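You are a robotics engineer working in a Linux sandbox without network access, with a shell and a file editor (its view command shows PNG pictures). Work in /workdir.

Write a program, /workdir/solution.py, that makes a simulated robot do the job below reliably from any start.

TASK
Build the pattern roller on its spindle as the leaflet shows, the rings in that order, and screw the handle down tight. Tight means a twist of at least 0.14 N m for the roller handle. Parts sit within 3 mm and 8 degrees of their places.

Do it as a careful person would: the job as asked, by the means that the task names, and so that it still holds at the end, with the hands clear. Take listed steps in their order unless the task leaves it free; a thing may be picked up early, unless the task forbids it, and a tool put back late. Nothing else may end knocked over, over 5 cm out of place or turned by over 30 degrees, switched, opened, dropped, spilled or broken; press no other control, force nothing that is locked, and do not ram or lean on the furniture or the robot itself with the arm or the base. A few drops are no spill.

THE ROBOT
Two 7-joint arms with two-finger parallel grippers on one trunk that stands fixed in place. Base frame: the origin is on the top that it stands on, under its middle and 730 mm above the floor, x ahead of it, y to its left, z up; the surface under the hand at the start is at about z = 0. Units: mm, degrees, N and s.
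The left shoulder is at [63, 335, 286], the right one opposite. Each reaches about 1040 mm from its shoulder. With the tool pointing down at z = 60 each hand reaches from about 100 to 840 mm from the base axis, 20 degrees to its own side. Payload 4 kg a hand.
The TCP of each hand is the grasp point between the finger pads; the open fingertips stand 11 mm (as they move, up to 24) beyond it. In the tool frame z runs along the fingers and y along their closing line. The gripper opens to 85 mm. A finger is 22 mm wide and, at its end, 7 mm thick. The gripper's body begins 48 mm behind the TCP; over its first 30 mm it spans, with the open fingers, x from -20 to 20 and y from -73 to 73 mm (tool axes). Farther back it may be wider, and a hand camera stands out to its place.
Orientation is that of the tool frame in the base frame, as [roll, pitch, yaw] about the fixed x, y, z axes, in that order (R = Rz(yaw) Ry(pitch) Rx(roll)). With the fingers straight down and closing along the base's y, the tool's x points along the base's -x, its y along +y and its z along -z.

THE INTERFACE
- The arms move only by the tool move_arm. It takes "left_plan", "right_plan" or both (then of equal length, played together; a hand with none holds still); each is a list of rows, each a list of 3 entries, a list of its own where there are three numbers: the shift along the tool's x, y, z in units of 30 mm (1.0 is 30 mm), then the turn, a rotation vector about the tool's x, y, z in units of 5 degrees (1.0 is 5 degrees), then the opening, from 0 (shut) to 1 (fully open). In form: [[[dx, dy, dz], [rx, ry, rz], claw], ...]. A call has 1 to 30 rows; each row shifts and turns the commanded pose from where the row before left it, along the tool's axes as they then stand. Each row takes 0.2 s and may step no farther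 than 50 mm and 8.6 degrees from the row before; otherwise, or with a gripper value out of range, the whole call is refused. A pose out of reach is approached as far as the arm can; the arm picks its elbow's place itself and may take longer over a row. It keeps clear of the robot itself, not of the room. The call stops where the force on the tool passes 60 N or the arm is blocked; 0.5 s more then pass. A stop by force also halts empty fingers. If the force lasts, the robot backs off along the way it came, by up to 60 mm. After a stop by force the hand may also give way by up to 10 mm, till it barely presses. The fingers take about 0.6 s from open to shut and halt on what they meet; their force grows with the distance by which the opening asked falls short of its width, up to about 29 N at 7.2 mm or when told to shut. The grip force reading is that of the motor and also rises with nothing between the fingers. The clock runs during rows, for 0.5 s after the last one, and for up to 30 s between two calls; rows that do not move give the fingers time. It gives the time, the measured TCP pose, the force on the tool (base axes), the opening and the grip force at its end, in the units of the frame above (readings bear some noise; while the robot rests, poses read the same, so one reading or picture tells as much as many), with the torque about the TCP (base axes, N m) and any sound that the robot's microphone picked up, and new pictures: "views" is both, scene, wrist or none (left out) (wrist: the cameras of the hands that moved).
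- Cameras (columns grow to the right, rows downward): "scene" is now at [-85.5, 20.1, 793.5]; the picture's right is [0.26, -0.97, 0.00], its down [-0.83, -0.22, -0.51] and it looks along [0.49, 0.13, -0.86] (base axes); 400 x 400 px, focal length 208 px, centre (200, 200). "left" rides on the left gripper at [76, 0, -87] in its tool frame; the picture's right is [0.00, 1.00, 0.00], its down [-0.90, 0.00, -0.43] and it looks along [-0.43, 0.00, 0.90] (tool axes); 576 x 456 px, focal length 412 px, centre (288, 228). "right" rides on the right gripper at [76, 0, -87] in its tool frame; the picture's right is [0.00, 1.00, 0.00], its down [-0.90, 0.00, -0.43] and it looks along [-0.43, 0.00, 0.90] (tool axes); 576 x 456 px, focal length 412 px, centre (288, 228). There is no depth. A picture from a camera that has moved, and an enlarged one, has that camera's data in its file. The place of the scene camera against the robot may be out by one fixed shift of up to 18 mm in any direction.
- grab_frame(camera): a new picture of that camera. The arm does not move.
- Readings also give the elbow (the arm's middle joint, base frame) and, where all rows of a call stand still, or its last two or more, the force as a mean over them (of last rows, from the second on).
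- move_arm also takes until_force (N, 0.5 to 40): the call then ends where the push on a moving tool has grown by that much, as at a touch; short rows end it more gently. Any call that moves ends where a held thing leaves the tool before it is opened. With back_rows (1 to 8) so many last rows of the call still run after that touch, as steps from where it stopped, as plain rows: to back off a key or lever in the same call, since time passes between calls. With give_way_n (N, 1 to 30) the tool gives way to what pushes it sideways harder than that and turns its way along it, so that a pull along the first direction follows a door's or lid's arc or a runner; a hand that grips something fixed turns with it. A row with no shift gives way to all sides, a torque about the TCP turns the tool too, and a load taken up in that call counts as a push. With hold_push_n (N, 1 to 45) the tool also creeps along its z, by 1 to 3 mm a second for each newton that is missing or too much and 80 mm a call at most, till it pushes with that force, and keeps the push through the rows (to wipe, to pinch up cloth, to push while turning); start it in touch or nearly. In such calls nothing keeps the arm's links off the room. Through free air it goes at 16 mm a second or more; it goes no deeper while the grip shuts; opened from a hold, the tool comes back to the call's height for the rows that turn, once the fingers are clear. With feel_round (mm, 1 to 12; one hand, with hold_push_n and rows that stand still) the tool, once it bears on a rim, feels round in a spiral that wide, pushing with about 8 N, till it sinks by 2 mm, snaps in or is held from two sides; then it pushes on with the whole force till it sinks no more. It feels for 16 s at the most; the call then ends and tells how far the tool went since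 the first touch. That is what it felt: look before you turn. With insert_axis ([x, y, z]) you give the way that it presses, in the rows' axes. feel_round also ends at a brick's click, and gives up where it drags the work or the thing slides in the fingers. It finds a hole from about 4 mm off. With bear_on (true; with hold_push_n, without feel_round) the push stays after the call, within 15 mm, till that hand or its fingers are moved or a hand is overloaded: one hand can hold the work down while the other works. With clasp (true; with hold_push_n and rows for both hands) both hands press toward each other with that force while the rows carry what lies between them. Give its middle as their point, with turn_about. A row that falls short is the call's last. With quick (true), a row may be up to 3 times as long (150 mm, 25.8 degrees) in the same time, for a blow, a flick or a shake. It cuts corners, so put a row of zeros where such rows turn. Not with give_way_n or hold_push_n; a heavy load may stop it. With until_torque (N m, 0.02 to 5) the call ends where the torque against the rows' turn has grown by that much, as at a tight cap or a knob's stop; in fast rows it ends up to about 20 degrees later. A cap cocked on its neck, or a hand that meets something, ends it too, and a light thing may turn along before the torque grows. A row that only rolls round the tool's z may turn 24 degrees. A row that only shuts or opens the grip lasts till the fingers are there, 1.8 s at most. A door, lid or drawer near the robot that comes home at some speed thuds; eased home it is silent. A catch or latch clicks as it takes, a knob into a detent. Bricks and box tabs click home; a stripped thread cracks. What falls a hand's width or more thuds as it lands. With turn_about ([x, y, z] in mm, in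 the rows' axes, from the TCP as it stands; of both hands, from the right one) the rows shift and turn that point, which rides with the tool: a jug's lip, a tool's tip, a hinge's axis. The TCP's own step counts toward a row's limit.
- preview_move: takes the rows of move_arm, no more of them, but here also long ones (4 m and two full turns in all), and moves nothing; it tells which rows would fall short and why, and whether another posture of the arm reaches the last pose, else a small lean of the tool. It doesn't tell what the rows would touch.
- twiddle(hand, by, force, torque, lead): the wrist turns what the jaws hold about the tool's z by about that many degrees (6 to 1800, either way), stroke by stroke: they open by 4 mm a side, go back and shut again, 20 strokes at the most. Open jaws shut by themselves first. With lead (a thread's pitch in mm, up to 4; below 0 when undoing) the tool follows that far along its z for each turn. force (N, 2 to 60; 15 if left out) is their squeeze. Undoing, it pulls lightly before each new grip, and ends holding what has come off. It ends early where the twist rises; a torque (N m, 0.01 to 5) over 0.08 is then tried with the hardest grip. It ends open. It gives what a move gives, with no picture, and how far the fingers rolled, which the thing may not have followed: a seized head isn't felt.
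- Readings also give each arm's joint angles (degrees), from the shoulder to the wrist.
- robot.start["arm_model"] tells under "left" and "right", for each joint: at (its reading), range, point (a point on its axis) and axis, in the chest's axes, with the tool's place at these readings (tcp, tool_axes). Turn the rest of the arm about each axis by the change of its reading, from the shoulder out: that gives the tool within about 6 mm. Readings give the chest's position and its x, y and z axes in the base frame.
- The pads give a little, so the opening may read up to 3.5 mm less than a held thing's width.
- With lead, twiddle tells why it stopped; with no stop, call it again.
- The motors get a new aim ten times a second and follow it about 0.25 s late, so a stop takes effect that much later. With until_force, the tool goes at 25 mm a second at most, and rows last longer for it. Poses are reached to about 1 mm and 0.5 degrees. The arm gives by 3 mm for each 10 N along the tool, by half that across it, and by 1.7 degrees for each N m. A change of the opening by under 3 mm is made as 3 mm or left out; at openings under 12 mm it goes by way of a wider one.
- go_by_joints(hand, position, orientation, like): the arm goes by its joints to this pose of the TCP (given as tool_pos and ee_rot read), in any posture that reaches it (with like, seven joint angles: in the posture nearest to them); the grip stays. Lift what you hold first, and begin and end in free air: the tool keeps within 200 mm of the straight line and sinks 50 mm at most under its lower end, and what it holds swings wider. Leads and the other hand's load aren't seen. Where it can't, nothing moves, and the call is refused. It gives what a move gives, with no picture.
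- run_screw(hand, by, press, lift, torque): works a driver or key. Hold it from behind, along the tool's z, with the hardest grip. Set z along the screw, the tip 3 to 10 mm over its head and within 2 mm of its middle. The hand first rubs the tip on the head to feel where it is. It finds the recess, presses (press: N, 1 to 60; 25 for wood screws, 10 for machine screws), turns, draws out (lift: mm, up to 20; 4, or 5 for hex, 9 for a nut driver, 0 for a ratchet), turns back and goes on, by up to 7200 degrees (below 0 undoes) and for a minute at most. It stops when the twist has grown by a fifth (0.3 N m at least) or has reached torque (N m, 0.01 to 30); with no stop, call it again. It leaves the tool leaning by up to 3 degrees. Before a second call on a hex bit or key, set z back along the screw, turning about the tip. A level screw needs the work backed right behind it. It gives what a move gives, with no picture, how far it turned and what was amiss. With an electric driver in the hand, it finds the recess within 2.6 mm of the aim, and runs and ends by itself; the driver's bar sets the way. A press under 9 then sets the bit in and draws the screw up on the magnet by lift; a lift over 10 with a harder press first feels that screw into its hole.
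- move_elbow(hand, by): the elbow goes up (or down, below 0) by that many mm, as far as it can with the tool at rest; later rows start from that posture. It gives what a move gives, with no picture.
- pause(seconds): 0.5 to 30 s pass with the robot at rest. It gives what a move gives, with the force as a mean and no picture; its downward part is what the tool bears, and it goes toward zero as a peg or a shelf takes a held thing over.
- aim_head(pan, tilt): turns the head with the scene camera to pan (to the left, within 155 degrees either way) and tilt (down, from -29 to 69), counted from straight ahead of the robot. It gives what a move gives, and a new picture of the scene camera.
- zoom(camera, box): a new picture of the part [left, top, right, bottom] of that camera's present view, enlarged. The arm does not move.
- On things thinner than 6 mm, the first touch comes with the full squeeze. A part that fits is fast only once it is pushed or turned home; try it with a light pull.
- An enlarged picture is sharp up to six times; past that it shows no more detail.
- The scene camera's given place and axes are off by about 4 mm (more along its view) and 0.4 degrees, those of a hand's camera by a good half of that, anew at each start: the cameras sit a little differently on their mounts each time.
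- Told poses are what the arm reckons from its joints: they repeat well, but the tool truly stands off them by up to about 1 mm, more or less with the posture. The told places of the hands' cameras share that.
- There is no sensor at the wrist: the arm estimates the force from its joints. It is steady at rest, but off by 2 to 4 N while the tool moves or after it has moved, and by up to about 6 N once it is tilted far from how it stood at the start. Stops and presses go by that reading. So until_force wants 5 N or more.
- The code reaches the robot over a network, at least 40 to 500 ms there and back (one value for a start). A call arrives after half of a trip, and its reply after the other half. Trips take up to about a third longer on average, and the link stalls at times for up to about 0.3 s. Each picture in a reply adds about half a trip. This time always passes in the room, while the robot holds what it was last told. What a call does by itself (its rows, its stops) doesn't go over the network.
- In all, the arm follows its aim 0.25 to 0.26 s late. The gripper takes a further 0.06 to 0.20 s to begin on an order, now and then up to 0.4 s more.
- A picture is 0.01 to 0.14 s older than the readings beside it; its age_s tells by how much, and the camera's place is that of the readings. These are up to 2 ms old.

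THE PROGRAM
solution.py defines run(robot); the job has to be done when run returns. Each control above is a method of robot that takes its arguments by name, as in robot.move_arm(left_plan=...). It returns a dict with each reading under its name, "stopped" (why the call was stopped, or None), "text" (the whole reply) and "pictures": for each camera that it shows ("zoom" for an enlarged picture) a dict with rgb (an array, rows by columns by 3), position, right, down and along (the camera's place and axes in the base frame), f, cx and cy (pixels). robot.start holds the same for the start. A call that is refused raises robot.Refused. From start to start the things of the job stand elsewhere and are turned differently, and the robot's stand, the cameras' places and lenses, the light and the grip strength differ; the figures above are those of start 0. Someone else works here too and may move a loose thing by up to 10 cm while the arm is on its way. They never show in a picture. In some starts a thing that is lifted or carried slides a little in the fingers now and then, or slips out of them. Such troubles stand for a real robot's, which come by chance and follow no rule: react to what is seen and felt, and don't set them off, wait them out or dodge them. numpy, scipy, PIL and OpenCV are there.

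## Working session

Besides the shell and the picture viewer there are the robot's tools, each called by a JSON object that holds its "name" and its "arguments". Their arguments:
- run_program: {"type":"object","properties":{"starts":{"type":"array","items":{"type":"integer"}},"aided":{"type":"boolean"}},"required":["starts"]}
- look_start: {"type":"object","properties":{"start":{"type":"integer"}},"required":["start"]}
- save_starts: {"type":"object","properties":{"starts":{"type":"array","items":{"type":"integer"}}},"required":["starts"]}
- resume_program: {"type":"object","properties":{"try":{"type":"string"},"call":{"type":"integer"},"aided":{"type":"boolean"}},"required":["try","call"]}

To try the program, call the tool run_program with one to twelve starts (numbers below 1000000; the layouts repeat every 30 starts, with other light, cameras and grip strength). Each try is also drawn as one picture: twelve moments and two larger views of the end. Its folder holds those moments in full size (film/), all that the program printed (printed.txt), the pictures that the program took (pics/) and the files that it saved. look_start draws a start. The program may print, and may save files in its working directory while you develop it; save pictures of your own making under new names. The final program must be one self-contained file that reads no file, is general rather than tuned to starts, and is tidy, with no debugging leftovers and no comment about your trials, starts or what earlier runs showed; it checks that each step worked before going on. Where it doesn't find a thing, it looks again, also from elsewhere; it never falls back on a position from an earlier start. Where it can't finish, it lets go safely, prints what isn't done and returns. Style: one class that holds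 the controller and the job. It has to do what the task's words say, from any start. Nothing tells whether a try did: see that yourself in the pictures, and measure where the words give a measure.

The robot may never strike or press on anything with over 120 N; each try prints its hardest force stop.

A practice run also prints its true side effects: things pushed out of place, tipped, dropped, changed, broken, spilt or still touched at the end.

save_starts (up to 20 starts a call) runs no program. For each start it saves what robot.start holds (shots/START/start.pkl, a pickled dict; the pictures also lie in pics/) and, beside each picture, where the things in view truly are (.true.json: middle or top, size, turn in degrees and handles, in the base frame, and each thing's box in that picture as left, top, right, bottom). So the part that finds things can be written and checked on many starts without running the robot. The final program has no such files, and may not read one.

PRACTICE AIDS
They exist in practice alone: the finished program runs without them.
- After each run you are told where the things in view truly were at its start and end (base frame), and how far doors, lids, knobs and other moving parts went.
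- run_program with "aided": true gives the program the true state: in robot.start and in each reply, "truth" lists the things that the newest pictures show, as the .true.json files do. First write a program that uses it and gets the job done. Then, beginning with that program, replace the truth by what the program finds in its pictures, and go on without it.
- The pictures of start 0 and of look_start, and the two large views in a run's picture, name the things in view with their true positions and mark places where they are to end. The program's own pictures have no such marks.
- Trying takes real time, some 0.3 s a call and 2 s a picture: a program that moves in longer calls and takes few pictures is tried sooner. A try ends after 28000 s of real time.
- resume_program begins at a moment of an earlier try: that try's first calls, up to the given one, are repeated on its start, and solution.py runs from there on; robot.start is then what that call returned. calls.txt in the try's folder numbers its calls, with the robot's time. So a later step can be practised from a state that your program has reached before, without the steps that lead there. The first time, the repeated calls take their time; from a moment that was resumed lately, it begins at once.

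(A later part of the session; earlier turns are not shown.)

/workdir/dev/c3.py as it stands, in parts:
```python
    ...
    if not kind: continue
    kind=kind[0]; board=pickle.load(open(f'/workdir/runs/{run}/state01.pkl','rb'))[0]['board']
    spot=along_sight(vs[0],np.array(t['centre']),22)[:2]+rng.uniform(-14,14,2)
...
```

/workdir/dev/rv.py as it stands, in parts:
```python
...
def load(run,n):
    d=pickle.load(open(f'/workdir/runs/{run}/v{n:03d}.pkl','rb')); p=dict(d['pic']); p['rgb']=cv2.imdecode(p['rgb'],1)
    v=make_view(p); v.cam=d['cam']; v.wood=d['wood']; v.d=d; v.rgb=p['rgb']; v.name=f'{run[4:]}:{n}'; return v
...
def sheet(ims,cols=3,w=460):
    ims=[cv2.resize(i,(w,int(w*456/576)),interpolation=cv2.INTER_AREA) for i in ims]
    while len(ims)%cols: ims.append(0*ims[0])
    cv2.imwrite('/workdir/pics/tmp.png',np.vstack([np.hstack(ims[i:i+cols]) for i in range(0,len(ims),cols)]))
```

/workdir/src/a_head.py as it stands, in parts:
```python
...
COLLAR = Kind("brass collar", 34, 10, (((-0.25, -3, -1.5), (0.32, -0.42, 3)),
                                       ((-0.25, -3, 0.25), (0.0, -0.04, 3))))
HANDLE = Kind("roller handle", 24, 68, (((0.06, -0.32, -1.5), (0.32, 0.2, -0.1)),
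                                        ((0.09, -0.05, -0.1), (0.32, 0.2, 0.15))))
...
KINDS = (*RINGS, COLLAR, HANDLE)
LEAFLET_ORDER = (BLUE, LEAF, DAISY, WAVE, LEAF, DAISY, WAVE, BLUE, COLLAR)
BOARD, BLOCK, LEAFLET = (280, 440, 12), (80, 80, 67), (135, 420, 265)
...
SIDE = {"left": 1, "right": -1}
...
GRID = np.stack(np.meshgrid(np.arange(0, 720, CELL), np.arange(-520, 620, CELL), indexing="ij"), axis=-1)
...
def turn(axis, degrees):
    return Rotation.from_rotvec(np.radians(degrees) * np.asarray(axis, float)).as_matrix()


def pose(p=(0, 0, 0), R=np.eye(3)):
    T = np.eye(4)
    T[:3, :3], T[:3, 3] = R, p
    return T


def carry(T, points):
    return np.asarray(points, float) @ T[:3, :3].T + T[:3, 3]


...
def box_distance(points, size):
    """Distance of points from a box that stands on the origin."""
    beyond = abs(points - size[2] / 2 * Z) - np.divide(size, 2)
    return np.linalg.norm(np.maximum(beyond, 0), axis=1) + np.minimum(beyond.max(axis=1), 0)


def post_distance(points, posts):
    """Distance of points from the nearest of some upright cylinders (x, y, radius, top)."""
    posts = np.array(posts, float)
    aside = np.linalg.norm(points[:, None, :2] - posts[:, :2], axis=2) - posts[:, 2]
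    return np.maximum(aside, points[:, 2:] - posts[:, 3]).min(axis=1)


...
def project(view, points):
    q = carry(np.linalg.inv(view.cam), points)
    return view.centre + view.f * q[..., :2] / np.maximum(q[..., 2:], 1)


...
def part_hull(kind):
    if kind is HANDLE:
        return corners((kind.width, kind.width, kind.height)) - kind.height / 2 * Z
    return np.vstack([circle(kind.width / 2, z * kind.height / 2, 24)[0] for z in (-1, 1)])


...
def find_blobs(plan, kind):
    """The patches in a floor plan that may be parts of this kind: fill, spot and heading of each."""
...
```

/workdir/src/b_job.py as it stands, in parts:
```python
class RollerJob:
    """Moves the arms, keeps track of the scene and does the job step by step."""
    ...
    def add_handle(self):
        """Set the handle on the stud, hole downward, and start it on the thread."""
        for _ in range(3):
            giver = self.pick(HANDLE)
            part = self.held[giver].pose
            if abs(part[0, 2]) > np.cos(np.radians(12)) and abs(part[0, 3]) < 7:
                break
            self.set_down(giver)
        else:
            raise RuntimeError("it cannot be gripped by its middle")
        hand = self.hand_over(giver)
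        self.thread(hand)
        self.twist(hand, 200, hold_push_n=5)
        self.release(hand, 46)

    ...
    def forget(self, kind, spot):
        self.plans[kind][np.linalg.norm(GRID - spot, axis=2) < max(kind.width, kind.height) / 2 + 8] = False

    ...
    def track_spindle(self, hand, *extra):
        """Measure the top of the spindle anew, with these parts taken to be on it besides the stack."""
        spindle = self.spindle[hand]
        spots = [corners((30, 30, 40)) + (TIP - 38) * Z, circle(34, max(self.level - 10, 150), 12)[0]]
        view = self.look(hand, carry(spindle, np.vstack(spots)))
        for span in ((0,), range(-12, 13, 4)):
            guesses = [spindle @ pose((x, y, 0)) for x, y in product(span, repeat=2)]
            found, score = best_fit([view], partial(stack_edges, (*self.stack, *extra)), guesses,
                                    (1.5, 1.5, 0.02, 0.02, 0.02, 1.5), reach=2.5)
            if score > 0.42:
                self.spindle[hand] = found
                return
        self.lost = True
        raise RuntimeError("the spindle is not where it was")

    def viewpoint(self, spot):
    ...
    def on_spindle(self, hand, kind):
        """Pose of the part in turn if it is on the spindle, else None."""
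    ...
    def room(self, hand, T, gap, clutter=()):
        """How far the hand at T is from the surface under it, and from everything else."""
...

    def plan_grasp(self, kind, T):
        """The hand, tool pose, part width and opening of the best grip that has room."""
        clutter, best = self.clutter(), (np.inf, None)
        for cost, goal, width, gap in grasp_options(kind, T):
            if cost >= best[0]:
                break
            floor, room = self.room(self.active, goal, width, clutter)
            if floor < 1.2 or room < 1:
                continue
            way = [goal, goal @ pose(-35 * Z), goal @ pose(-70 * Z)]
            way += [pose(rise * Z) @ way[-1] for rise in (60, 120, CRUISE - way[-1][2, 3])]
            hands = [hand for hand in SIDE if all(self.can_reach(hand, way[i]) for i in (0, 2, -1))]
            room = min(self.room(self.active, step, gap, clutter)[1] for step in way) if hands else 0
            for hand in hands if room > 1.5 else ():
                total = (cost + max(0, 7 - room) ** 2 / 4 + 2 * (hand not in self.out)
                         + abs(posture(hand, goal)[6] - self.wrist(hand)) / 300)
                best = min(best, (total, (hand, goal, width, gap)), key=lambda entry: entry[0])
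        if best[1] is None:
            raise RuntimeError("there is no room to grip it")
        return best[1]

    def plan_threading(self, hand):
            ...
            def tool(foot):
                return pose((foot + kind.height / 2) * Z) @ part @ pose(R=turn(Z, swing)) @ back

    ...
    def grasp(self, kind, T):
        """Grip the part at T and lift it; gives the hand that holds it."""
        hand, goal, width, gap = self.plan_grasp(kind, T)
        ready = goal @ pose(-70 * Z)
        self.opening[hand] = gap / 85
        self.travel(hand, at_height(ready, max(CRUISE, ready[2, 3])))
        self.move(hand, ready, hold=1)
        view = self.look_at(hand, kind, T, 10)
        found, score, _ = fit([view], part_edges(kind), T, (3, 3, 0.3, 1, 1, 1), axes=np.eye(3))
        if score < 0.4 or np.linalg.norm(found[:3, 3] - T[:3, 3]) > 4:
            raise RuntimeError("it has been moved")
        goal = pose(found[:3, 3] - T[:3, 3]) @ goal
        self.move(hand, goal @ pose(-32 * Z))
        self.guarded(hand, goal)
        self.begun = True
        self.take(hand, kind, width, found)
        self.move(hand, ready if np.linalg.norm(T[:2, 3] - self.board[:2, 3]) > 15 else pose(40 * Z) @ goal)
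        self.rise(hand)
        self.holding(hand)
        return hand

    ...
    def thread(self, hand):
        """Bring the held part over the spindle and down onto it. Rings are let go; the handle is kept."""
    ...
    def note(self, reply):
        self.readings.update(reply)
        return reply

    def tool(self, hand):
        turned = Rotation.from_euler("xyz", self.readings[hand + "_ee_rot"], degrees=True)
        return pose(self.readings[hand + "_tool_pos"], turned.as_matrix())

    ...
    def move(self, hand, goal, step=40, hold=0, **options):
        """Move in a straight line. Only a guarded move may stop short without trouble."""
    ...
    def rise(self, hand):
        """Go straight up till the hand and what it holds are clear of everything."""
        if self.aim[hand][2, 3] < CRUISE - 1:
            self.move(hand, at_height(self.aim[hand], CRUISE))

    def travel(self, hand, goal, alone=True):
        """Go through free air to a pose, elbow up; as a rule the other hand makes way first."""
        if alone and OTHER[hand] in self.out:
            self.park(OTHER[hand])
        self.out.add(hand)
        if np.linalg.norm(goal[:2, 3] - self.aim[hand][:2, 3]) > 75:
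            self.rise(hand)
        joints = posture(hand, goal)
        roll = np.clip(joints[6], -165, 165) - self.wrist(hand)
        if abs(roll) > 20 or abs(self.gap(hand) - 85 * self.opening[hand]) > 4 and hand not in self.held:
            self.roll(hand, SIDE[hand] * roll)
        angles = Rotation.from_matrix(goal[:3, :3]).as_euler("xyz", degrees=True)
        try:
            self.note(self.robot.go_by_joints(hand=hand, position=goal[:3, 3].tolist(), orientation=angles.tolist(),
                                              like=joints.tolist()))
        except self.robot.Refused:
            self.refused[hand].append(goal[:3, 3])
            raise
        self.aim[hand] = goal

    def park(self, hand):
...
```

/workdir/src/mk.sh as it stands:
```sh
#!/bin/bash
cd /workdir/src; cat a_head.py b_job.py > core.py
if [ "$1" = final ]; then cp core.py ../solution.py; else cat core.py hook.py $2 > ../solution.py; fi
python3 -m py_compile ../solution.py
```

View /workdir/pics/t2.jpg

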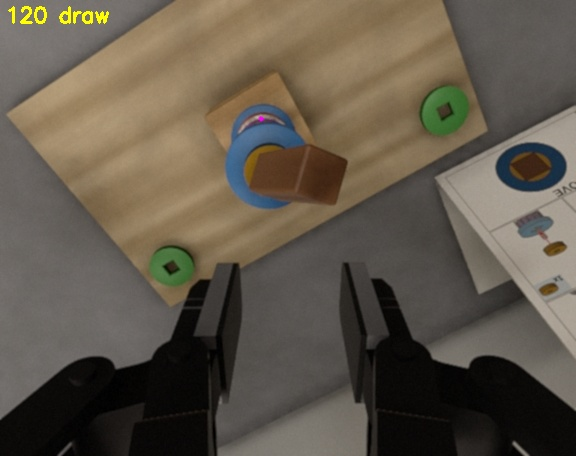

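```bash
cd /workdir/runs; echo == 108; awk '/751.9 plan_grasp/{f=1} f' 024_start108/log.txt | head -12 | cut -c1-170; echo == 115; grep -E 'fit calibrate|in_hand \[ *-?[0-9]+\.|track_sp|plan_grasp' 024_start115/log.txt | cut -c1-150 | sed 's/part in tool.*//' | head -50; awk '/fit in_hand/{b=""} {b=b"\n"$0} /#### step 11/{print b; exit}' 024_start115/log.txt | cut -c1-160
```

```text
== 108
 751.9 plan_grasp roller handle left [449.88 161.48  41.93 177.56  39.52 118.23] 24.0 38.0 part in tool [ -0.     0.    37.98 180.   -50.     0.  ] room [4.61 5.44]
 767.0   fit grasp [96] 0.73 [ 462.25  141.41   12.84 -120.35   88.57   -0.56] shift [-0.48  0.44  0.18] 
 771.2 guarded err [-0.2  -0.32 -0.21] z 41.9 F [1.9, -0.1, -3.3] gap 38.0
 772.9 grip 12.0 tq -0.03 err [-0.2  -0.42 -0.11] z 42.0 F [1.9, -0.2, -3.4] gap 24.1
 791.6 grip 38.0 tq 0.21 err [ 0.07 -0.05 -0.43] z 57.6 F [1.5, -2.1, -2.1] gap 38.0
 793.9 set_down [ 193.3 -106.   310.7  180.    34.8  180. ]
 824.5   fit locate [101, 102] 0.71 [ 221.49 -104.87   25.58] lean 89.8 truth roller d=[0.49 1.13 1.58] tilt 90 yaw 90.0
 824.5   fit locate [101, 102] 0.71 [ 221.49 -104.87   25.58] lean 89.8 truth roller d=[0.49 1.13 1.58] tilt 90 yaw 90.0
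 824.5 inspect left roller handle [ 223.27 -104.84] (array([ 221.67, -104.65,   24.02,   79.51,   89.95, -100.49]), 'lean 90.0', 'truth roller d=[0.67 1.35 0.02] tilt 90 
 824.5 plan_grasp roller handle left [ 221.67 -104.63   37.35 -179.95   -0.01  180.  ] 24.0 38.0 part in tool [  0.     0.    13.33 180.   -90.     0.  ] room [ 2.68 83.3
 835.8   fit grasp [103] 0.73 [ 221.32 -105.3    24.33 -162.87   89.45   17.15] shift [-0.35 -0.66  0.32] 
 839.9 guarded err [ 0.08 -0.11 -0.37] z 37.3 F [2.3, -0.6, -1.4] gap 38.3
== 115
  39.3   fit calibrate [5, 6, 7, 8] 0.58 [344.02  24.66  -0.    -0.06  -0.14   0.16] shift [-0.11  0.02 -0.  ] [-1.06 -0.41 -2.5   0.1   0.02  0.01]
  75.0   fit calibrate [9, 10, 11, 12] 0.59 [343.55  25.35   0.    -0.02  -0.18   0.01] shift [-0.22 -0.05  0.  ] [ 1.51 -0.38  2.31 -0.05 -0.09  0.19
  90.2 plan_grasp blue guide ring left [348.23 233.81  32.83 179.97   0.01  50.  ] 58.0 72.0 
 109.6 in_hand [ -1.02  -0.47  16.57 179.     0.18  91.49]
 109.6   fit track_spindle [18] 0.60 [344.17  24.81  -0.  ] lean 0.1 
 141.6 plan_grasp leaf pattern ring left [ 307.09  112.64   35.08 -179.96    0.01  120.  ] 46.0 60.0 
 161.9 in_hand [   0.05    0.3    16.4  -179.44   -1.53  147.2 ]
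 161.9   fit track_spindle [25] 0.71 [344.08  24.66  -0.  ] lean 0.1 
 189.8 plan_grasp daisy pattern ring left [211.91  10.88  35.07 179.99   0.   160.  ] 46.0 60.0 
 209.5 in_hand [  0.43  -0.33  16.34 179.6    1.21 162.3 ]
 209.5   fit track_spindle [32] 0.56 [344.3  24.7   0. ] lean 0.2 
 240.3 plan_grasp daisy pattern ring left [ 225.12  -83.15   35.07 -179.99    0.01 -130.  ] 46.0 60.0 
 260.6 in_hand [   0.37   -0.29   16.09  178.25   -0.14 -103.31]
 260.6   fit track_spindle [40] 0.57 [344.27  24.57   0.  ] lean 0.2 
 283.5 plan_grasp wave pattern ring left [423.63  -3.2   35.08 179.97   0.02 -20.  ] 46.0 54.0 
 300.9 in_hand [ -6.16  -0.67  15.82 179.39   1.87 -20.41]
 300.9   fit track_spindle [47] 0.58 [343.98  25.01   0.  ] lean 0.2 
 334.1 plan_grasp leaf pattern ring right [397.15 -71.31  35.07 179.98   0.01 -80.  ] 46.0 60.0 
 369.1 plan_grasp leaf pattern ring right [ 402.14  -70.22   51.17 -177.7    29.36   -0.12] 46.0 60.0 
 429.9 plan_grasp leaf pattern ring right [451.36 -65.03  35.07 179.98   0.01 -60.  ] 46.0 60.0 
 452.7 in_hand [  -0.61   -0.28   16.42 -179.91    1.33  -19.67]
 452.7   fit track_spindle [67] 0.69 [343.56  24.87   0.  ] lean 0.2 
 479.2 plan_grasp daisy pattern ring right [ 265.67  184.6    35.07 -179.98    0.01  130.  ] 46.0 60.0 
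 498.9 in_hand [ -0.8   -0.27  21.57 179.02   0.44 112.5 ]
 498.9   fit track_spindle [74] 0.65 [343.52  25.15   0.  ] lean 0.2 
 526.0 plan_grasp wave pattern ring right [ 347.59 -179.27   35.07  179.99    0.   -130.  ] 46.0 60.0 
 581.5 plan_grasp wave pattern ring right [ 347.27 -170.24   35.07  179.99    0.01 -100.  ] 46.0 60.0 
 601.0 in_hand [ -1.02  -0.36  16.49 178.28   0.28 -87.11]
 601.0   fit track_spindle [89] 0.58 [343.71  25.55   0.  ] lean 0.2 
 622.6 plan_grasp blue guide ring left [ 193.59 -176.78   30.34  168.85   19.89  150.01] 58.0 72.0 
 653.1 in_hand [  0.58  -0.5   16.51 179.48  -0.42  45.08]
 653.1   fit track_spindle [96] 0.67 [344.66  24.81   0.  ] lean 0.2 
 672.2 plan_grasp brass collar left [ 418.9    80.82   36.59 -179.98    0.01   50.  ] 34.0 48.0 
 693.4 in_hand [   0.09   -0.5    19.23 -179.59    0.47   49.91]
 693.4   fit track_spindle [103] 0.67 [344.27  24.92   0.  ] lean 0.2 
 707.9 plan_grasp roller handle left [ 289.75 -112.27   37.34  180.     -0.01  -72.8 ] 24.0 38.0 
 737.8 in_hand [   0.08   -0.53   13.32  173.5   -89.4  -173.41]
 764.8 plan_grasp roller handle right [ 345.04 -286.23   25.35 -179.94    0.01 -113.13] 24.0 38.0 
 795.8 in_hand [ -0.57  -0.28  15.24   2.56 -88.64  -2.51]
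 803.7 in_hand [ -0.32   0.31  15.39   1.49 -88.47  -1.5 ]
 818.6 in_hand [  -0.95    0.36   38.58 -179.91    0.17    0.21]
 818.6   fit track_spindle [122] 0.68 [344.37  24.73  -0.  ] lean 0.2 
 833.2   fit track_spindle [123] 0.64 [344.47  23.98  -0.  ] lean 0.2 
 999.1   fit track_spindle [125] 0.63 [344.39  25.91  -0.  ] lean 0.2 

 818.6   fit in_hand [121] 0.79 [321.74  -2.13 312.52] lean 0.2 truth roller d=[ 0.74 -0.13 -0.48] tilt 0 yaw 51.0
 818.6 in_hand [  -0.95    0.36   38.58 -179.91    0.17    0.21]
 818.6   fit track_spindle [122] 0.68 [344.37  24.73  -0.  ] lean 0.2 
 818.6 plan_threading [344.61  25.86  72.58 179.77   0.12  51.28] 214
 821.8 align miss [-0.01  0.14 -0.38] [-0.16 -0.08  0.18] [0.6, -1.2, 1.0]
 823.2 lower 14.6 False [344.6  25.7 289.1] err [-0.12 -0.01  2.27] z 289.1 F [-1.8, -1.3, 5.4] gap 23.9
 829.0 twist 88.9 tq -0.17 False yaw -148.6 err [0. 0. 0.] z 288.3 F [1.1, -2.1, 6.6] gap 23.9
 830.8 grip 46 tq -0.19 err [-0.1 -0.2 -0.1] z 288.2 F [1.8, -2.0, -0.5] gap 45.5
 830.8 #### step 11 tightening the handle call 517
```

```bash
cd /workdir && python3 - <<'E'
def rep(old,new,n=1):
    global s
    assert s.count(old)==n,(old,s.count(old))
    s=s.replace(old,new)
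s=open('src/b_job.py').read()
rep('''            if score > 0.42:
                self.spindle[hand] = found
                return
''','''            if score > 0.42:
                play = 1.5 if HANDLE in extra else 0        # then only a ring shows, and it has play on the bar
                if np.linalg.norm(found[:3, 3] - spindle[:3, 3]) > play:
                    self.spindle[hand] = found
                return
''')
rep('''        self.move(hand, ready if np.linalg.norm(T[:2, 3] - self.board[:2, 3]) > 15 else pose(40 * Z) @ goal)
        self.rise(hand)
''','''        if np.linalg.norm(T[:2, 3] - self.spindle[hand][:2, 3]) > 15:
            lifted = pose(14 * Z) @ goal
            if self.room(hand, lifted, width)[1] > 2:
                self.move(hand, lifted)
            self.move(hand, ready)
        self.rise(hand)
''')
rep('''        """Set the handle on the stud, hole downward, and start it on the thread."""
''','''        """Set the handle on the stud, hole downward, and start it on the thread."""
        if self.begun and self.on_spindle(self.active, HANDLE) is not None:
            return
''')
rep('''    def plan_grasp(self, kind, T):
        """The hand, tool pose, part width and opening of the best grip that has room."""
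        clutter, best = self.clutter(), (np.inf, None)
''','''    def plan_grasp(self, kind, T):
        """The best grip on a part. Where none has room, the fingers may come closer to other loose parts."""
        for closer in (0, 4, 10):
            plan = self.best_grip(kind, T, [(x, y, radius - closer, top) for x, y, radius, top in self.clutter()])
            if plan is not None:
                return plan
        raise RuntimeError("there is no room to grip it")

    def best_grip(self, kind, T, clutter):
        """The hand, tool pose, part width and opening of the plainest grip that has room, or None."""
        best = np.inf, None
''')
rep('''        if best[1] is None:
            raise RuntimeError("there is no room to grip it")
        return best[1]
''','''        return best[1]
''')
open('src/b_job.py','w').write(s)
E
src/mk.sh dev; cd dev; cat > t9.py <<'E'
from rv import *
import time
def job(run,step):
    d,_=pickle.load(open(f'/workdir/runs/{run}/state{step:02d}.pkl','rb'))
    J=RollerJob.__new__(RollerJob); J.__dict__.update(d); J.refused={h:[] for h in SIDE}
    J.stack=[KINDS[i] for i in J.stack]; J.plans={k:np.unpackbits(p)[:GRID[...,0].size].reshape(GRID.shape[:2])>0 for k,p in zip(KINDS,J.plans)}
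    return J
if __name__=='__main__':
    J=job('024_start102',9); J.forget(COLLAR,np.array([268,-11]))
    t=time.time()
    for c in (0,4,10):
        p=J.best_grip(COLLAR,pose((401,-30,17)),[(x,y,r-c,t_) for x,y,r,t_ in J.clutter()]); print(c,p and (p[0],p[1][:3,3],p[1][:3,2],p[2:]),time.time()-t)
    rng=np.random.default_rng(int(sys.argv[1])); runs=[r.split('/')[-1] for r in glob.glob('/workdir/runs/023*') if '107' not in r]; res=[]
    for i in range(int(sys.argv[2])):
        step=rng.integers(1,11); J=job(rng.choice(runs),step); kind=(*LEAFLET_ORDER,HANDLE)[step-1]
        b=min(find_blobs(J.plans[kind],kind),key=lambda b:np.linalg.norm(b.spot-J.board[:2,3]),default=None)
        if b is not None: J.forget(kind,b.spot)
        cl=J.clutter()
        while 1:
            R=turn(Z,rng.uniform(0,360))@(turn(Y,90) if kind is HANDLE else np.eye(3))
            T=pose(J.board[:3,3]+(*rng.uniform(-110,110,2),12+min(kind.height,kind.width)/2),R)
            pts=carry(T,np.vstack([part_hull(kind)*s for s in (1,.5,0)]+([part_hull(kind)*(1,1,s) for s in (0,.3,.6)] if kind is HANDLE else [])))
            db=box_distance(carry(np.linalg.inv(J.board),pts),BLOCK).min(); dc=post_distance(pts,cl).min()
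            if 0<db<12 and dc>-2: break
        t=time.time()
        for c in (0,4,10,99):
            p=J.best_grip(kind,T,[(x,y,r-c,t_) for x,y,r,t_ in cl])
            if p: break
        res.append(c if p else -1)
        if res[-1] not in (0,): print(step,kind.name,(T[:3,3]-J.board[:3,3]).round(),'%.0f %.0f'%(db,dc),res[-1],'%.1fs'%(time.time()-t))
    print({c:res.count(c) for c in set(res)})
E
(python3 t9.py 1 40 > /tmp/o1 & python3 t9.py 2 40 >/tmp/o2; wait); cat /tmp/o1; tail -n +4 /tmp/o2
```

```text
0 None 12.154659032821655
4 ('left', array([409.8 , -28.45,  38.86]), array([-0.17, -0.03, -0.98]), (np.float64(34.0), np.float64(48.0))) 21.775306701660156
10 ('left', array([409.85, -30.  ,  38.38]), array([-0.17, -0.  , -0.98]), (np.float64(34.0), np.float64(48.0))) 26.541313886642456
9 brass collar [ 9. 60. 17.] 3 5 4 19.0s
9 brass collar [-56. -45.  17.] 0 -2 99 33.6s
2 leaf pattern ring [-17. -65.  20.] 2 4 10 37.0s
{0: 37, 10: 1, 99: 1, 4: 1}
{0: 40}
```

```bash
cd /workdir && grep -h OFF runs/02[134]*/log.txt | head; python3 - <<'E'
def rep(old,new,n=1):
    global s
    assert s.count(old)==n,(old,s.count(old))
    s=s.replace(old,new)
s=open('src/b_job.py').read()
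rep('''            self.note(self.robot.go_by_joints(hand=hand, position=goal[:3, 3].tolist(), orientation=angles.tolist(),
                                              like=joints.tolist()))
        except self.robot.Refused:
            self.refused[hand].append(goal[:3, 3])
            raise
        self.aim[hand] = goal
''','''            stopped = self.note(self.robot.go_by_joints(hand=hand, position=goal[:3, 3].tolist(),
                                                        orientation=angles.tolist(), like=joints.tolist()))["stopped"]
        except self.robot.Refused:
            self.refused[hand].append(goal[:3, 3])
            raise
        self.aim[hand] = self.tool(hand) if stopped else goal
        if stopped:
            raise RuntimeError(f"the {hand} arm stopped: {stopped}")
''')
open('src/b_job.py','w').write(s)
E
src/mk.sh dev; cd dev; cat > lf.py <<'E'
from rv import *
ims={}
for r in sorted(glob.glob('/workdir/runs/02[134]*')):
    run=r.split('/')[-1]; lay=int(run.split('start')[1])%30
    try: Lf=pickle.load(open(r+'/state01.pkl','rb'))[0]['leaflet']
    except Exception: continue
    if Lf is None: print('no leaflet',run); continue
    u,w=np.meshgrid(np.linspace(210,-210,300),np.linspace(1,0,210)); P=carry(Lf,np.stack([w*135,u,w*265],-1))
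    best=(0,None)
    for f in glob.glob(r+'/v*.pkl'):
        d=pickle.load(open(f,'rb'))
        if d['tag'] not in('draw',) : continue
        v=SimpleNamespace(cam=d['cam'],f=d['pic']['f'],centre=np.array([d['pic']['cx'],d['pic']['cy']])); px=project(v,P)
        ok=((px>0)&(px<(576,330))).all(-1); area=np.abs(np.cross(px[1:,1:]-px[:-1,1:],px[1:,1:]-px[1:,:-1])); sc=(np.minimum(area,.8)*ok[1:,1:]).mean()
        if sc>best[0]: best=(sc,cv2.remap(cv2.imdecode(d['pic']['rgb'],1)[:,:,::-1],*px.astype(np.float32).transpose(2,0,1),cv2.INTER_LINEAR))
    if best[0]>ims.get(lay,(0,))[0]: ims[lay]=best
o=[]
for k in range(30):
    i=ims[k][1].copy() if k in ims else np.zeros((210,300,3),np.uint8); cv2.putText(i,str(k),(250,25),0,.7,(0,0,255),2); o.append(i)
cv2.imwrite('/workdir/pics/tmp.png',np.vstack([np.hstack(o[i:i+6]) for i in range(0,30,6)]))
E
python3 lf.py 2>&1 | grep -v -i 'deprec\|area='
```

```text
 510.1 travel OFF left [312.25 108.05 301.04 179.48  -0.38  29.35] [317.1 113.4 301.7 179.4  -0.3  31. ] stopped (left hand): the held thing left the tool; the commanded pose is now the measured one
```

View /workdir/pics/tmp.png

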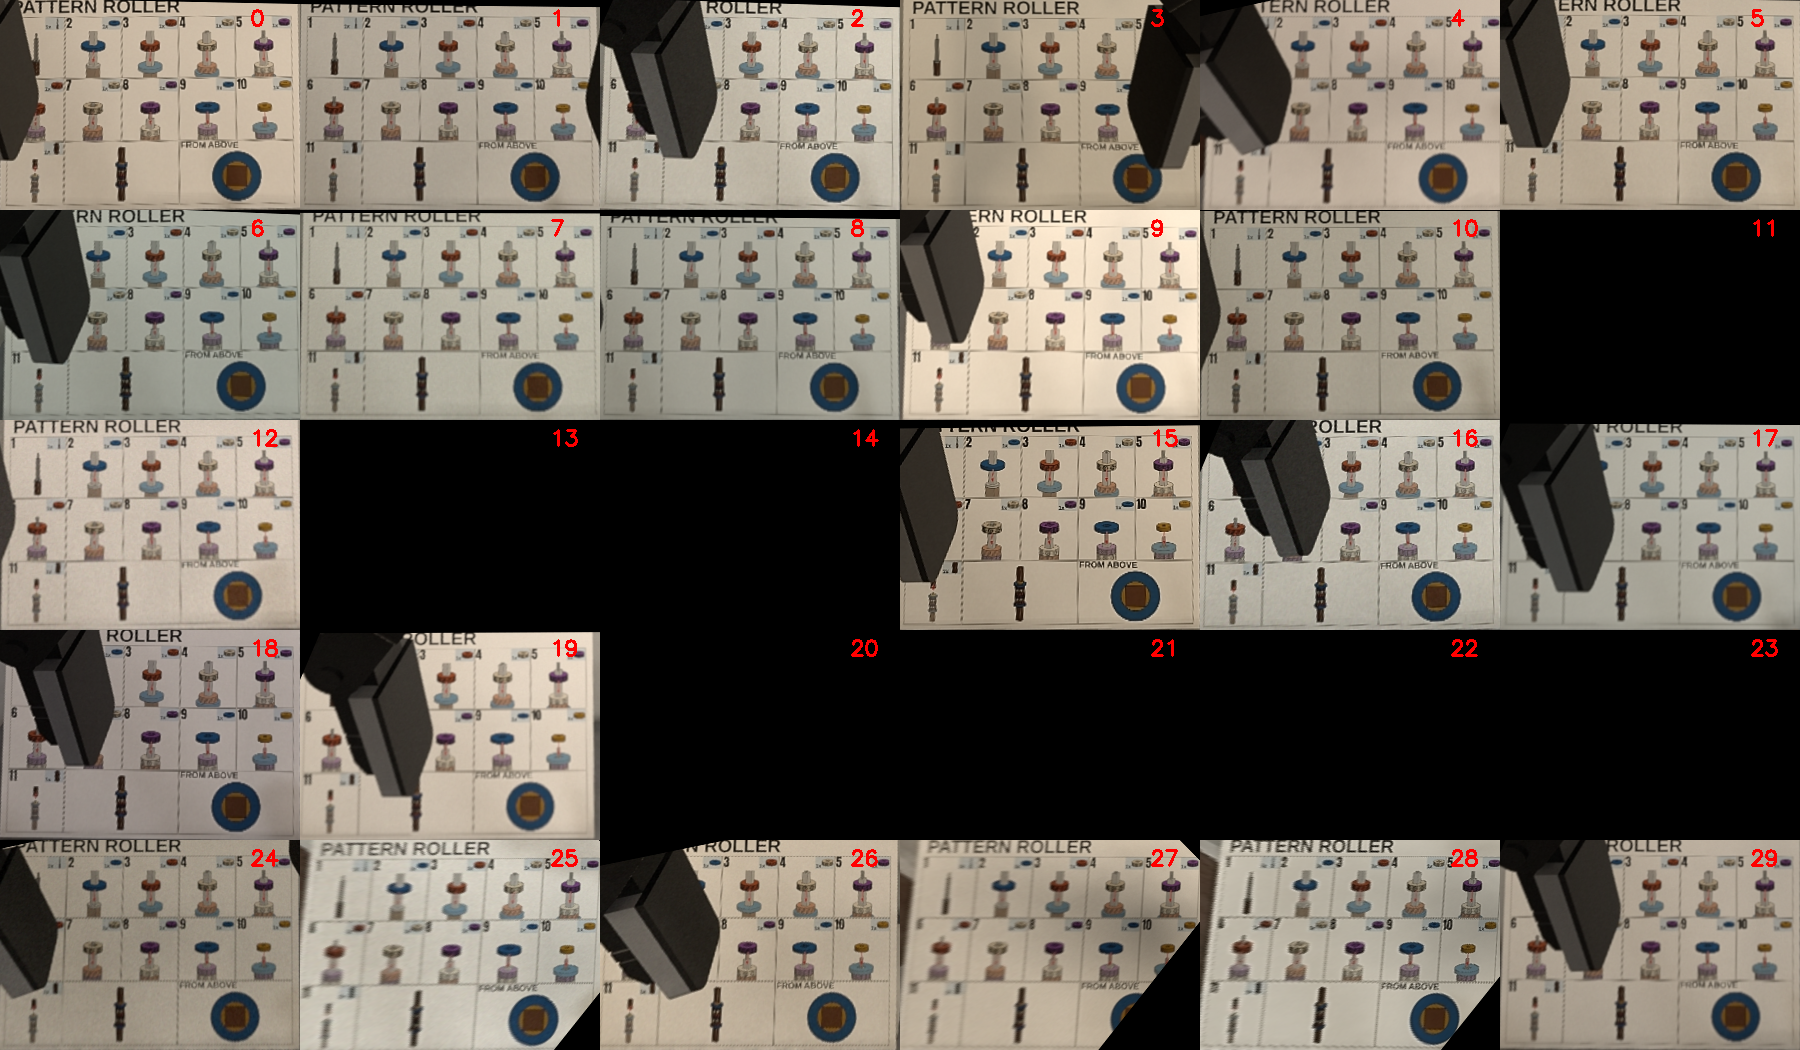

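```bash
cd /workdir/dev; cat > ph.py <<'E'
from rv import *
for f in sorted(glob.glob('/workdir/runs/02[134]*/log.txt')):
    t=open(f).read()
    if 'pull_tight True' not in t: continue
    a=t.split('#### step 11')[0]; b=t.split('#### step 11')[1]
    pt=[l for l in a.split('\n') if 'plan_threading' in l][-1]; y0=float(pt.split(']')[0].split()[-1])
    tw=[l for l in a.split('\n') if ' twist ' in l][-1]
    ys=re.findall(r'fit on_spindle.*truth roller.*yaw (\S+)',b); idle=float(re.findall(r'pull_tight True idle (\S+)',b)[0]); tq=float(re.findall(r'roll tq (\S+)',b)[-1])-idle
    z0=re.findall(r'lower.* z (\S+)',a)[-1]; z1=re.findall(r' z (\S+)',tw)[0]
    yf=float(ys[-1]); print(f.split('/')[-2],'start %.0f'%y0,'after first',ys[0],'final',yf,'tq %.2f'%tq,'final-start mod90 %.0f'%((yf-y0)%90),'seat %.0f'%((yf+tq/.018-y0+45)%90-45),z0,z1,'strokes',b.count(' twist '))
E
python3 ph.py
```

```text
021_start67 start 150 after first 131.0 final -48.0 tq 0.41 final-start mod90 72 seat 5 290.1 289.5 strokes 11
021_start71 start 151 after first 131.0 final -63.0 tq 0.43 final-start mod90 56 seat -10 288.9 288.1 strokes 10
021_start72 start 49 after first 29.0 final -167.0 tq 0.50 final-start mod90 54 seat -8 289.0 288.4 strokes 10
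021_start73 start 149 after first 130.0 final -74.0 tq 0.49 final-start mod90 47 seat -16 290.2 289.3 strokes 10
021_start74 start 151 after first 131.0 final -51.0 tq 0.51 final-start mod90 68 seat 6 287.6 286.6 strokes 10
021_start80 start 40 after first 20.0 final 175.0 tq 0.38 final-start mod90 45 seat -24 288.8 288.0 strokes 10
021_start81 start 71 after first 51.0 final -156.0 tq 0.45 final-start mod90 43 seat -22 287.1 286.2 strokes 10
021_start82 start 160 after first 140.0 final -59.0 tq 0.39 final-start mod90 51 seat -17 286.3 285.8 strokes 10
021_start83 start 51 after first 31.0 final 169.0 tq 0.42 final-start mod90 28 seat -38 288.5 287.6 strokes 10
021_start84 start 158 after first 139.0 final -79.0 tq 0.67 final-start mod90 33 seat -21 290.4 289.6 strokes 17
023_start100 start 151 after first 131.0 final -67.0 tq 0.47 final-start mod90 52 seat -11 289.8 289.2 strokes 9
023_start105 start 150 after first 130.0 final -80.0 tq 0.46 final-start mod90 40 seat -24 287.9 287.3 strokes 10
023_start106 start 161 after first 141.0 final -54.0 tq 0.40 final-start mod90 55 seat -13 289.0 288.6 strokes 10
023_start90 start 151 after first 41.0 final -154.0 tq 0.41 final-start mod90 55 seat -12 289.5 288.6 strokes 10
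023_start91 start 150 after first 130.0 final -79.0 tq 0.82 final-start mod90 41 seat -4 288.8 287.9 strokes 11
023_start92 start 160 after first 140.0 final -81.0 tq 0.57 final-start mod90 29 seat -30 288.0 287.3 strokes 11
023_start93 start 41 after first 20.0 final 170.0 tq 0.47 final-start mod90 39 seat -24 288.5 287.7 strokes 10
023_start95 start 151 after first 131.0 final -77.0 tq 0.47 final-start mod90 42 seat -22 290.0 289.2 strokes 10
023_start96 start 151 after first 131.0 final -68.0 tq 0.39 final-start mod90 51 seat -17 288.9 287.9 strokes 9
023_start98 start 151 after first 131.0 final -83.0 tq 0.46 final-start mod90 36 seat -28 288.6 288.0 strokes 10
023_start99 start 152 after first 131.0 final -85.0 tq 0.55 final-start mod90 33 seat -26 287.7 287.1 strokes 10
024_start108 start 160 after first -130.0 final 36.0 tq 0.46 final-start mod90 56 seat -8 291.1 290.4 strokes 10
024_start109 start 160 after first -40.0 final 127.0 tq 0.58 final-start mod90 57 seat -1 289.8 289.1 strokes 10
024_start114 start 151 after first 131.0 final -76.0 tq 0.51 final-start mod90 43 seat -19 288.0 287.2 strokes 10
024_start115 start 51 after first -149.0 final 16.0 tq 0.61 final-start mod90 55 seat -1 289.1 288.3 strokes 10
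024_start117 start 49 after first -60.0 final 115.0 tq 0.46 final-start mod90 66 seat 1 287.6 286.7 strokes 9
024_start118 start 158 after first -42.0 final 131.0 tq 0.48 final-start mod90 63 seat -0 290.9 290.2 strokes 9
024_start119 start 50 after first 31.0 final -164.0 tq 0.48 final-start mod90 56 seat -7 289.0 288.6 strokes 10
024_start137 start 159 after first 139.0 final -72.0 tq 0.43 final-start mod90 39 seat -27 289.2 288.6 strokes 10
024_start97 start 50 after first 30.0 final -169.0 tq 0.50 final-start mod90 51 seat -11 288.4 287.7 strokes 10
```

```bash
cd /workdir && src/mk.sh final && python3 - <<'E'
import ast,re
src=open('solution.py').read(); t=ast.parse(src)
names=[n.name for n in ast.walk(t) if isinstance(n,(ast.FunctionDef,ast.ClassDef))]+[x.id for n in t.body if isinstance(n,ast.Assign) for g in n.targets for x in ast.walk(g) if isinstance(x,ast.Name)]+[a.asname or a.name for n in t.body if isinstance(n,(ast.Import,ast.ImportFrom)) for a in n.names]
print('used once:',[n for n in names if len(re.findall(r'\b'+n+r'\b',src))<2])
for f in ast.walk(t):
    if isinstance(f,ast.FunctionDef):
        st={x.id for x in ast.walk(f) if isinstance(x,ast.Name) and isinstance(x.ctx,ast.Store)}|{a.arg for a in f.args.args}; ld={x.id for x in ast.walk(f) if isinstance(x,ast.Name) and isinstance(x.ctx,ast.Load)}
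        if st-ld-{'_','self'}: print(f.name,st-ld)
print(max(map(len,src.split('\n'))),src.count('\n'))
E
grep -n '#' solution.py | grep -v -- '-----' | cut -c1-150; sed -n '/^class RollerJob/,/# -* seeing/p' solution.py
```

```text
used once: ['__init__']
120 1230
20:# Colour limits are logarithms of red/green, blue/green and brightness, relative to the board's wood.
38:THREAD_START = 217  # the height of the handle's foot where it meets the thread
39:TIGHT = 0.38        # N m: well over the 0.14 asked for, well under what would turn the board
44:TRUNK = ((0, 0, 50, 900), (60, 330, 62, 350), (60, -330, 62, 350))     # the robot's posts: x, y, radius, top
45:CRUISE = 310        # the TCP's height on the way, clear of the spindle and the leaflet
46:SQUEEZE = 12        # how far under a part's width the jaws are told to close
48:# Places to look from, as x, y, z and yaw of the left hand; the right hand's are mirrored.
51:CELL = 2.0          # the floor plan's cell; parts are drawn into it as seen at PLAN_HEIGHT
211:# A model takes the camera's place in its own axes and gives points and directions of the edges in sight.
265:    half = part_hull(HANDLE).max(axis=0) - rounding - 0.25      # a dark thing shows a little smaller than it is
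568:        self.out = set(SIDE)        # the hands that are not parked
569:        self.held = {}              # by hand: kind, width and pose in the tool of what it holds
574:        self.begun = False          # whether the part in turn has been in a hand
575:        self.lost = False           # whether the spindle has gone from where it was measured
576:        self.refused = {hand: [] for hand in SIDE}      # places to which the arm found no way
762:        hidden[int(0.62 * view.size[1]):] = True    # the fingers
788:        # Each view sees the spindle at its true place less the camera's offset, which turns with the hand.
807:                play = 1.5 if HANDLE in extra else 0        # then only a ring shows, and it has play on the bar
class RollerJob:
    """Moves the arms, keeps track of the scene and does the job step by step."""

    def __init__(self, robot):
        self.robot = robot
        self.readings = dict(robot.start)
        self.aim = {hand: self.tool(hand) for hand in SIDE}
        self.opening = {hand: 1.0 for hand in SIDE}
        self.lens = {hand: make_view(robot.start["pictures"][hand]) for hand in SIDE}
        for hand, lens in self.lens.items():
            lens.told = np.linalg.inv(self.tool(hand)) @ lens.told
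        self.mount = {hand: np.zeros(6) for hand in SIDE}
        self.out = set(SIDE)        # the hands that are not parked
        self.held = {}              # by hand: kind, width and pose in the tool of what it holds
        self.wood, self.spindle = {}, {}
        self.board = self.leaflet = None
        self.plans = {kind: np.zeros(GRID.shape[:2], bool) for kind in KINDS}
        self.stack = []
        self.begun = False          # whether the part in turn has been in a hand
        self.lost = False           # whether the spindle has gone from where it was measured
        self.refused = {hand: [] for hand in SIDE}      # places to which the arm found no way

    # ------------------------------------------------------------ the job

    def build(self):
        steps = [("finding the spindle", self.prepare)]
        steps += [(kind.name, partial(self.add_ring, kind)) for kind in LEAFLET_ORDER]
        steps += [("setting the handle on", self.add_handle), ("tightening the handle", self.tighten),
                  ("seeing the handle seated", self.check_handle)]
        for index, (name, step) in enumerate(steps):
            if not self.attempt(name, step):
                print("Not done:", ", ".join(name for name, _ in steps[index:]))
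                break
        else:
            print("The roller is built and its handle is tight.")
        for hand in list(self.out):
            self.attempt("clearing the hands", partial(self.park, hand))

    def attempt(self, name, step, tries=7):
        """Run a step; when it fails, free the hands and run it again."""
        for _ in range(tries):
            if not self.held and self.succeeds(name, step):
                return True
            for hand in (*self.out.difference(self.held), *reversed(self.held)):
                self.succeeds(f"freeing the {hand} hand", partial(self.free, hand))
            if self.lost and not self.held:
                self.succeeds("finding the board again", self.survey)
        return False

    def succeeds(self, name, step):
        try:
            step()
        except (RuntimeError, ValueError, self.robot.Refused) as trouble:
            print(f"{name}: {trouble}")
            return False
        return True

    def prepare(self):
        self.survey()
        for hand in SIDE:
            self.calibrate(hand)

    def add_ring(self, kind):
        """Thread a ring or the collar onto the spindle and see it seated."""
        caught = self.on_spindle(self.active, kind) if self.begun else None
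        if not self.seated(kind, caught):
            hand = self.pick(kind) if caught is None else self.grasp(kind, caught)
            if self.held[hand].tilt > 35:
                self.set_down(hand)
                hand = self.pick(kind)
            self.thread(hand)
            if not self.seated(kind, self.on_spindle(hand, kind)):
                raise RuntimeError("it is not seated on the stack")
        self.stack.append(kind)
        self.begun = False

    def add_handle(self):
        """Set the handle on the stud, hole downward, and start it on the thread."""
        if self.begun and self.on_spindle(self.active, HANDLE) is not None:
            return
        for _ in range(3):
            giver = self.pick(HANDLE)
            part = self.held[giver].pose
            if abs(part[0, 2]) > np.cos(np.radians(12)) and abs(part[0, 3]) < 7:
                break
            self.set_down(giver)
        else:
            raise RuntimeError("it cannot be gripped by its middle")
        hand = self.hand_over(giver)
        self.thread(hand)
        self.twist(hand, 200, hold_push_n=5)
        self.release(hand, 46)

    def tighten(self):
        """Run the handle down stroke by stroke and turn it tight."""
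        hand = self.active
        stands = self.on_spindle(hand, HANDLE)
        if stands is None:
            self.add_handle()
            raise RuntimeError("it had come off the stud")
        centre = carry(self.spindle[hand], (stands[2, 3] + 28) * Z)
        goal = min((pose(centre, turn(Z, heading(stands) + quarter) @ DOWN) for quarter in range(0, 360, 90)),
                   key=lambda T: abs(SIDE[hand] * posture(hand, T)[6] + 90))
        self.opening[hand] = 46 / 85
        self.travel(hand, pose(70 * Z) @ goal)
        self.guarded(hand, goal)
        idle = []
        for _ in range(16):
            idle.append(self.torque(hand))
            self.roll(hand, -90 * ((SIDE[hand] * self.wrist(hand) + 135) // 90))
            self.align(hand, pose(centre, turn(Z, heading(self.aim[hand]) + 180) @ DOWN))
            idle.append(self.torque(hand))
            self.grip(hand, HANDLE.width - SQUEEZE)
            if abs(self.gap(hand) - HANDLE.width) > 5:
                raise RuntimeError("the jaws did not close on the handle")
            tight = self.twist(hand, 180, until_torque=0.3) and self.pull_tight(hand, np.median(idle))
            self.grip(hand, 46)
            if tight:
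                return
        raise RuntimeError("it turns without getting tight")

    def pull_tight(self, hand, idle):
        """Turn on in small steps; whether the wrist comes to bear the full twist in two of them."""
        borne = 0
        for _ in range(10):
            self.roll(hand, 2, hold=2)
            borne += self.torque(hand) - idle > TIGHT
            if borne == 2:
                return True
        return False

    def check_handle(self):
        if not self.seated(HANDLE, self.on_spindle(self.active, HANDLE)):
            raise RuntimeError("it does not sit on the collar")

    # ------------------------------------------------------------ seeing
```

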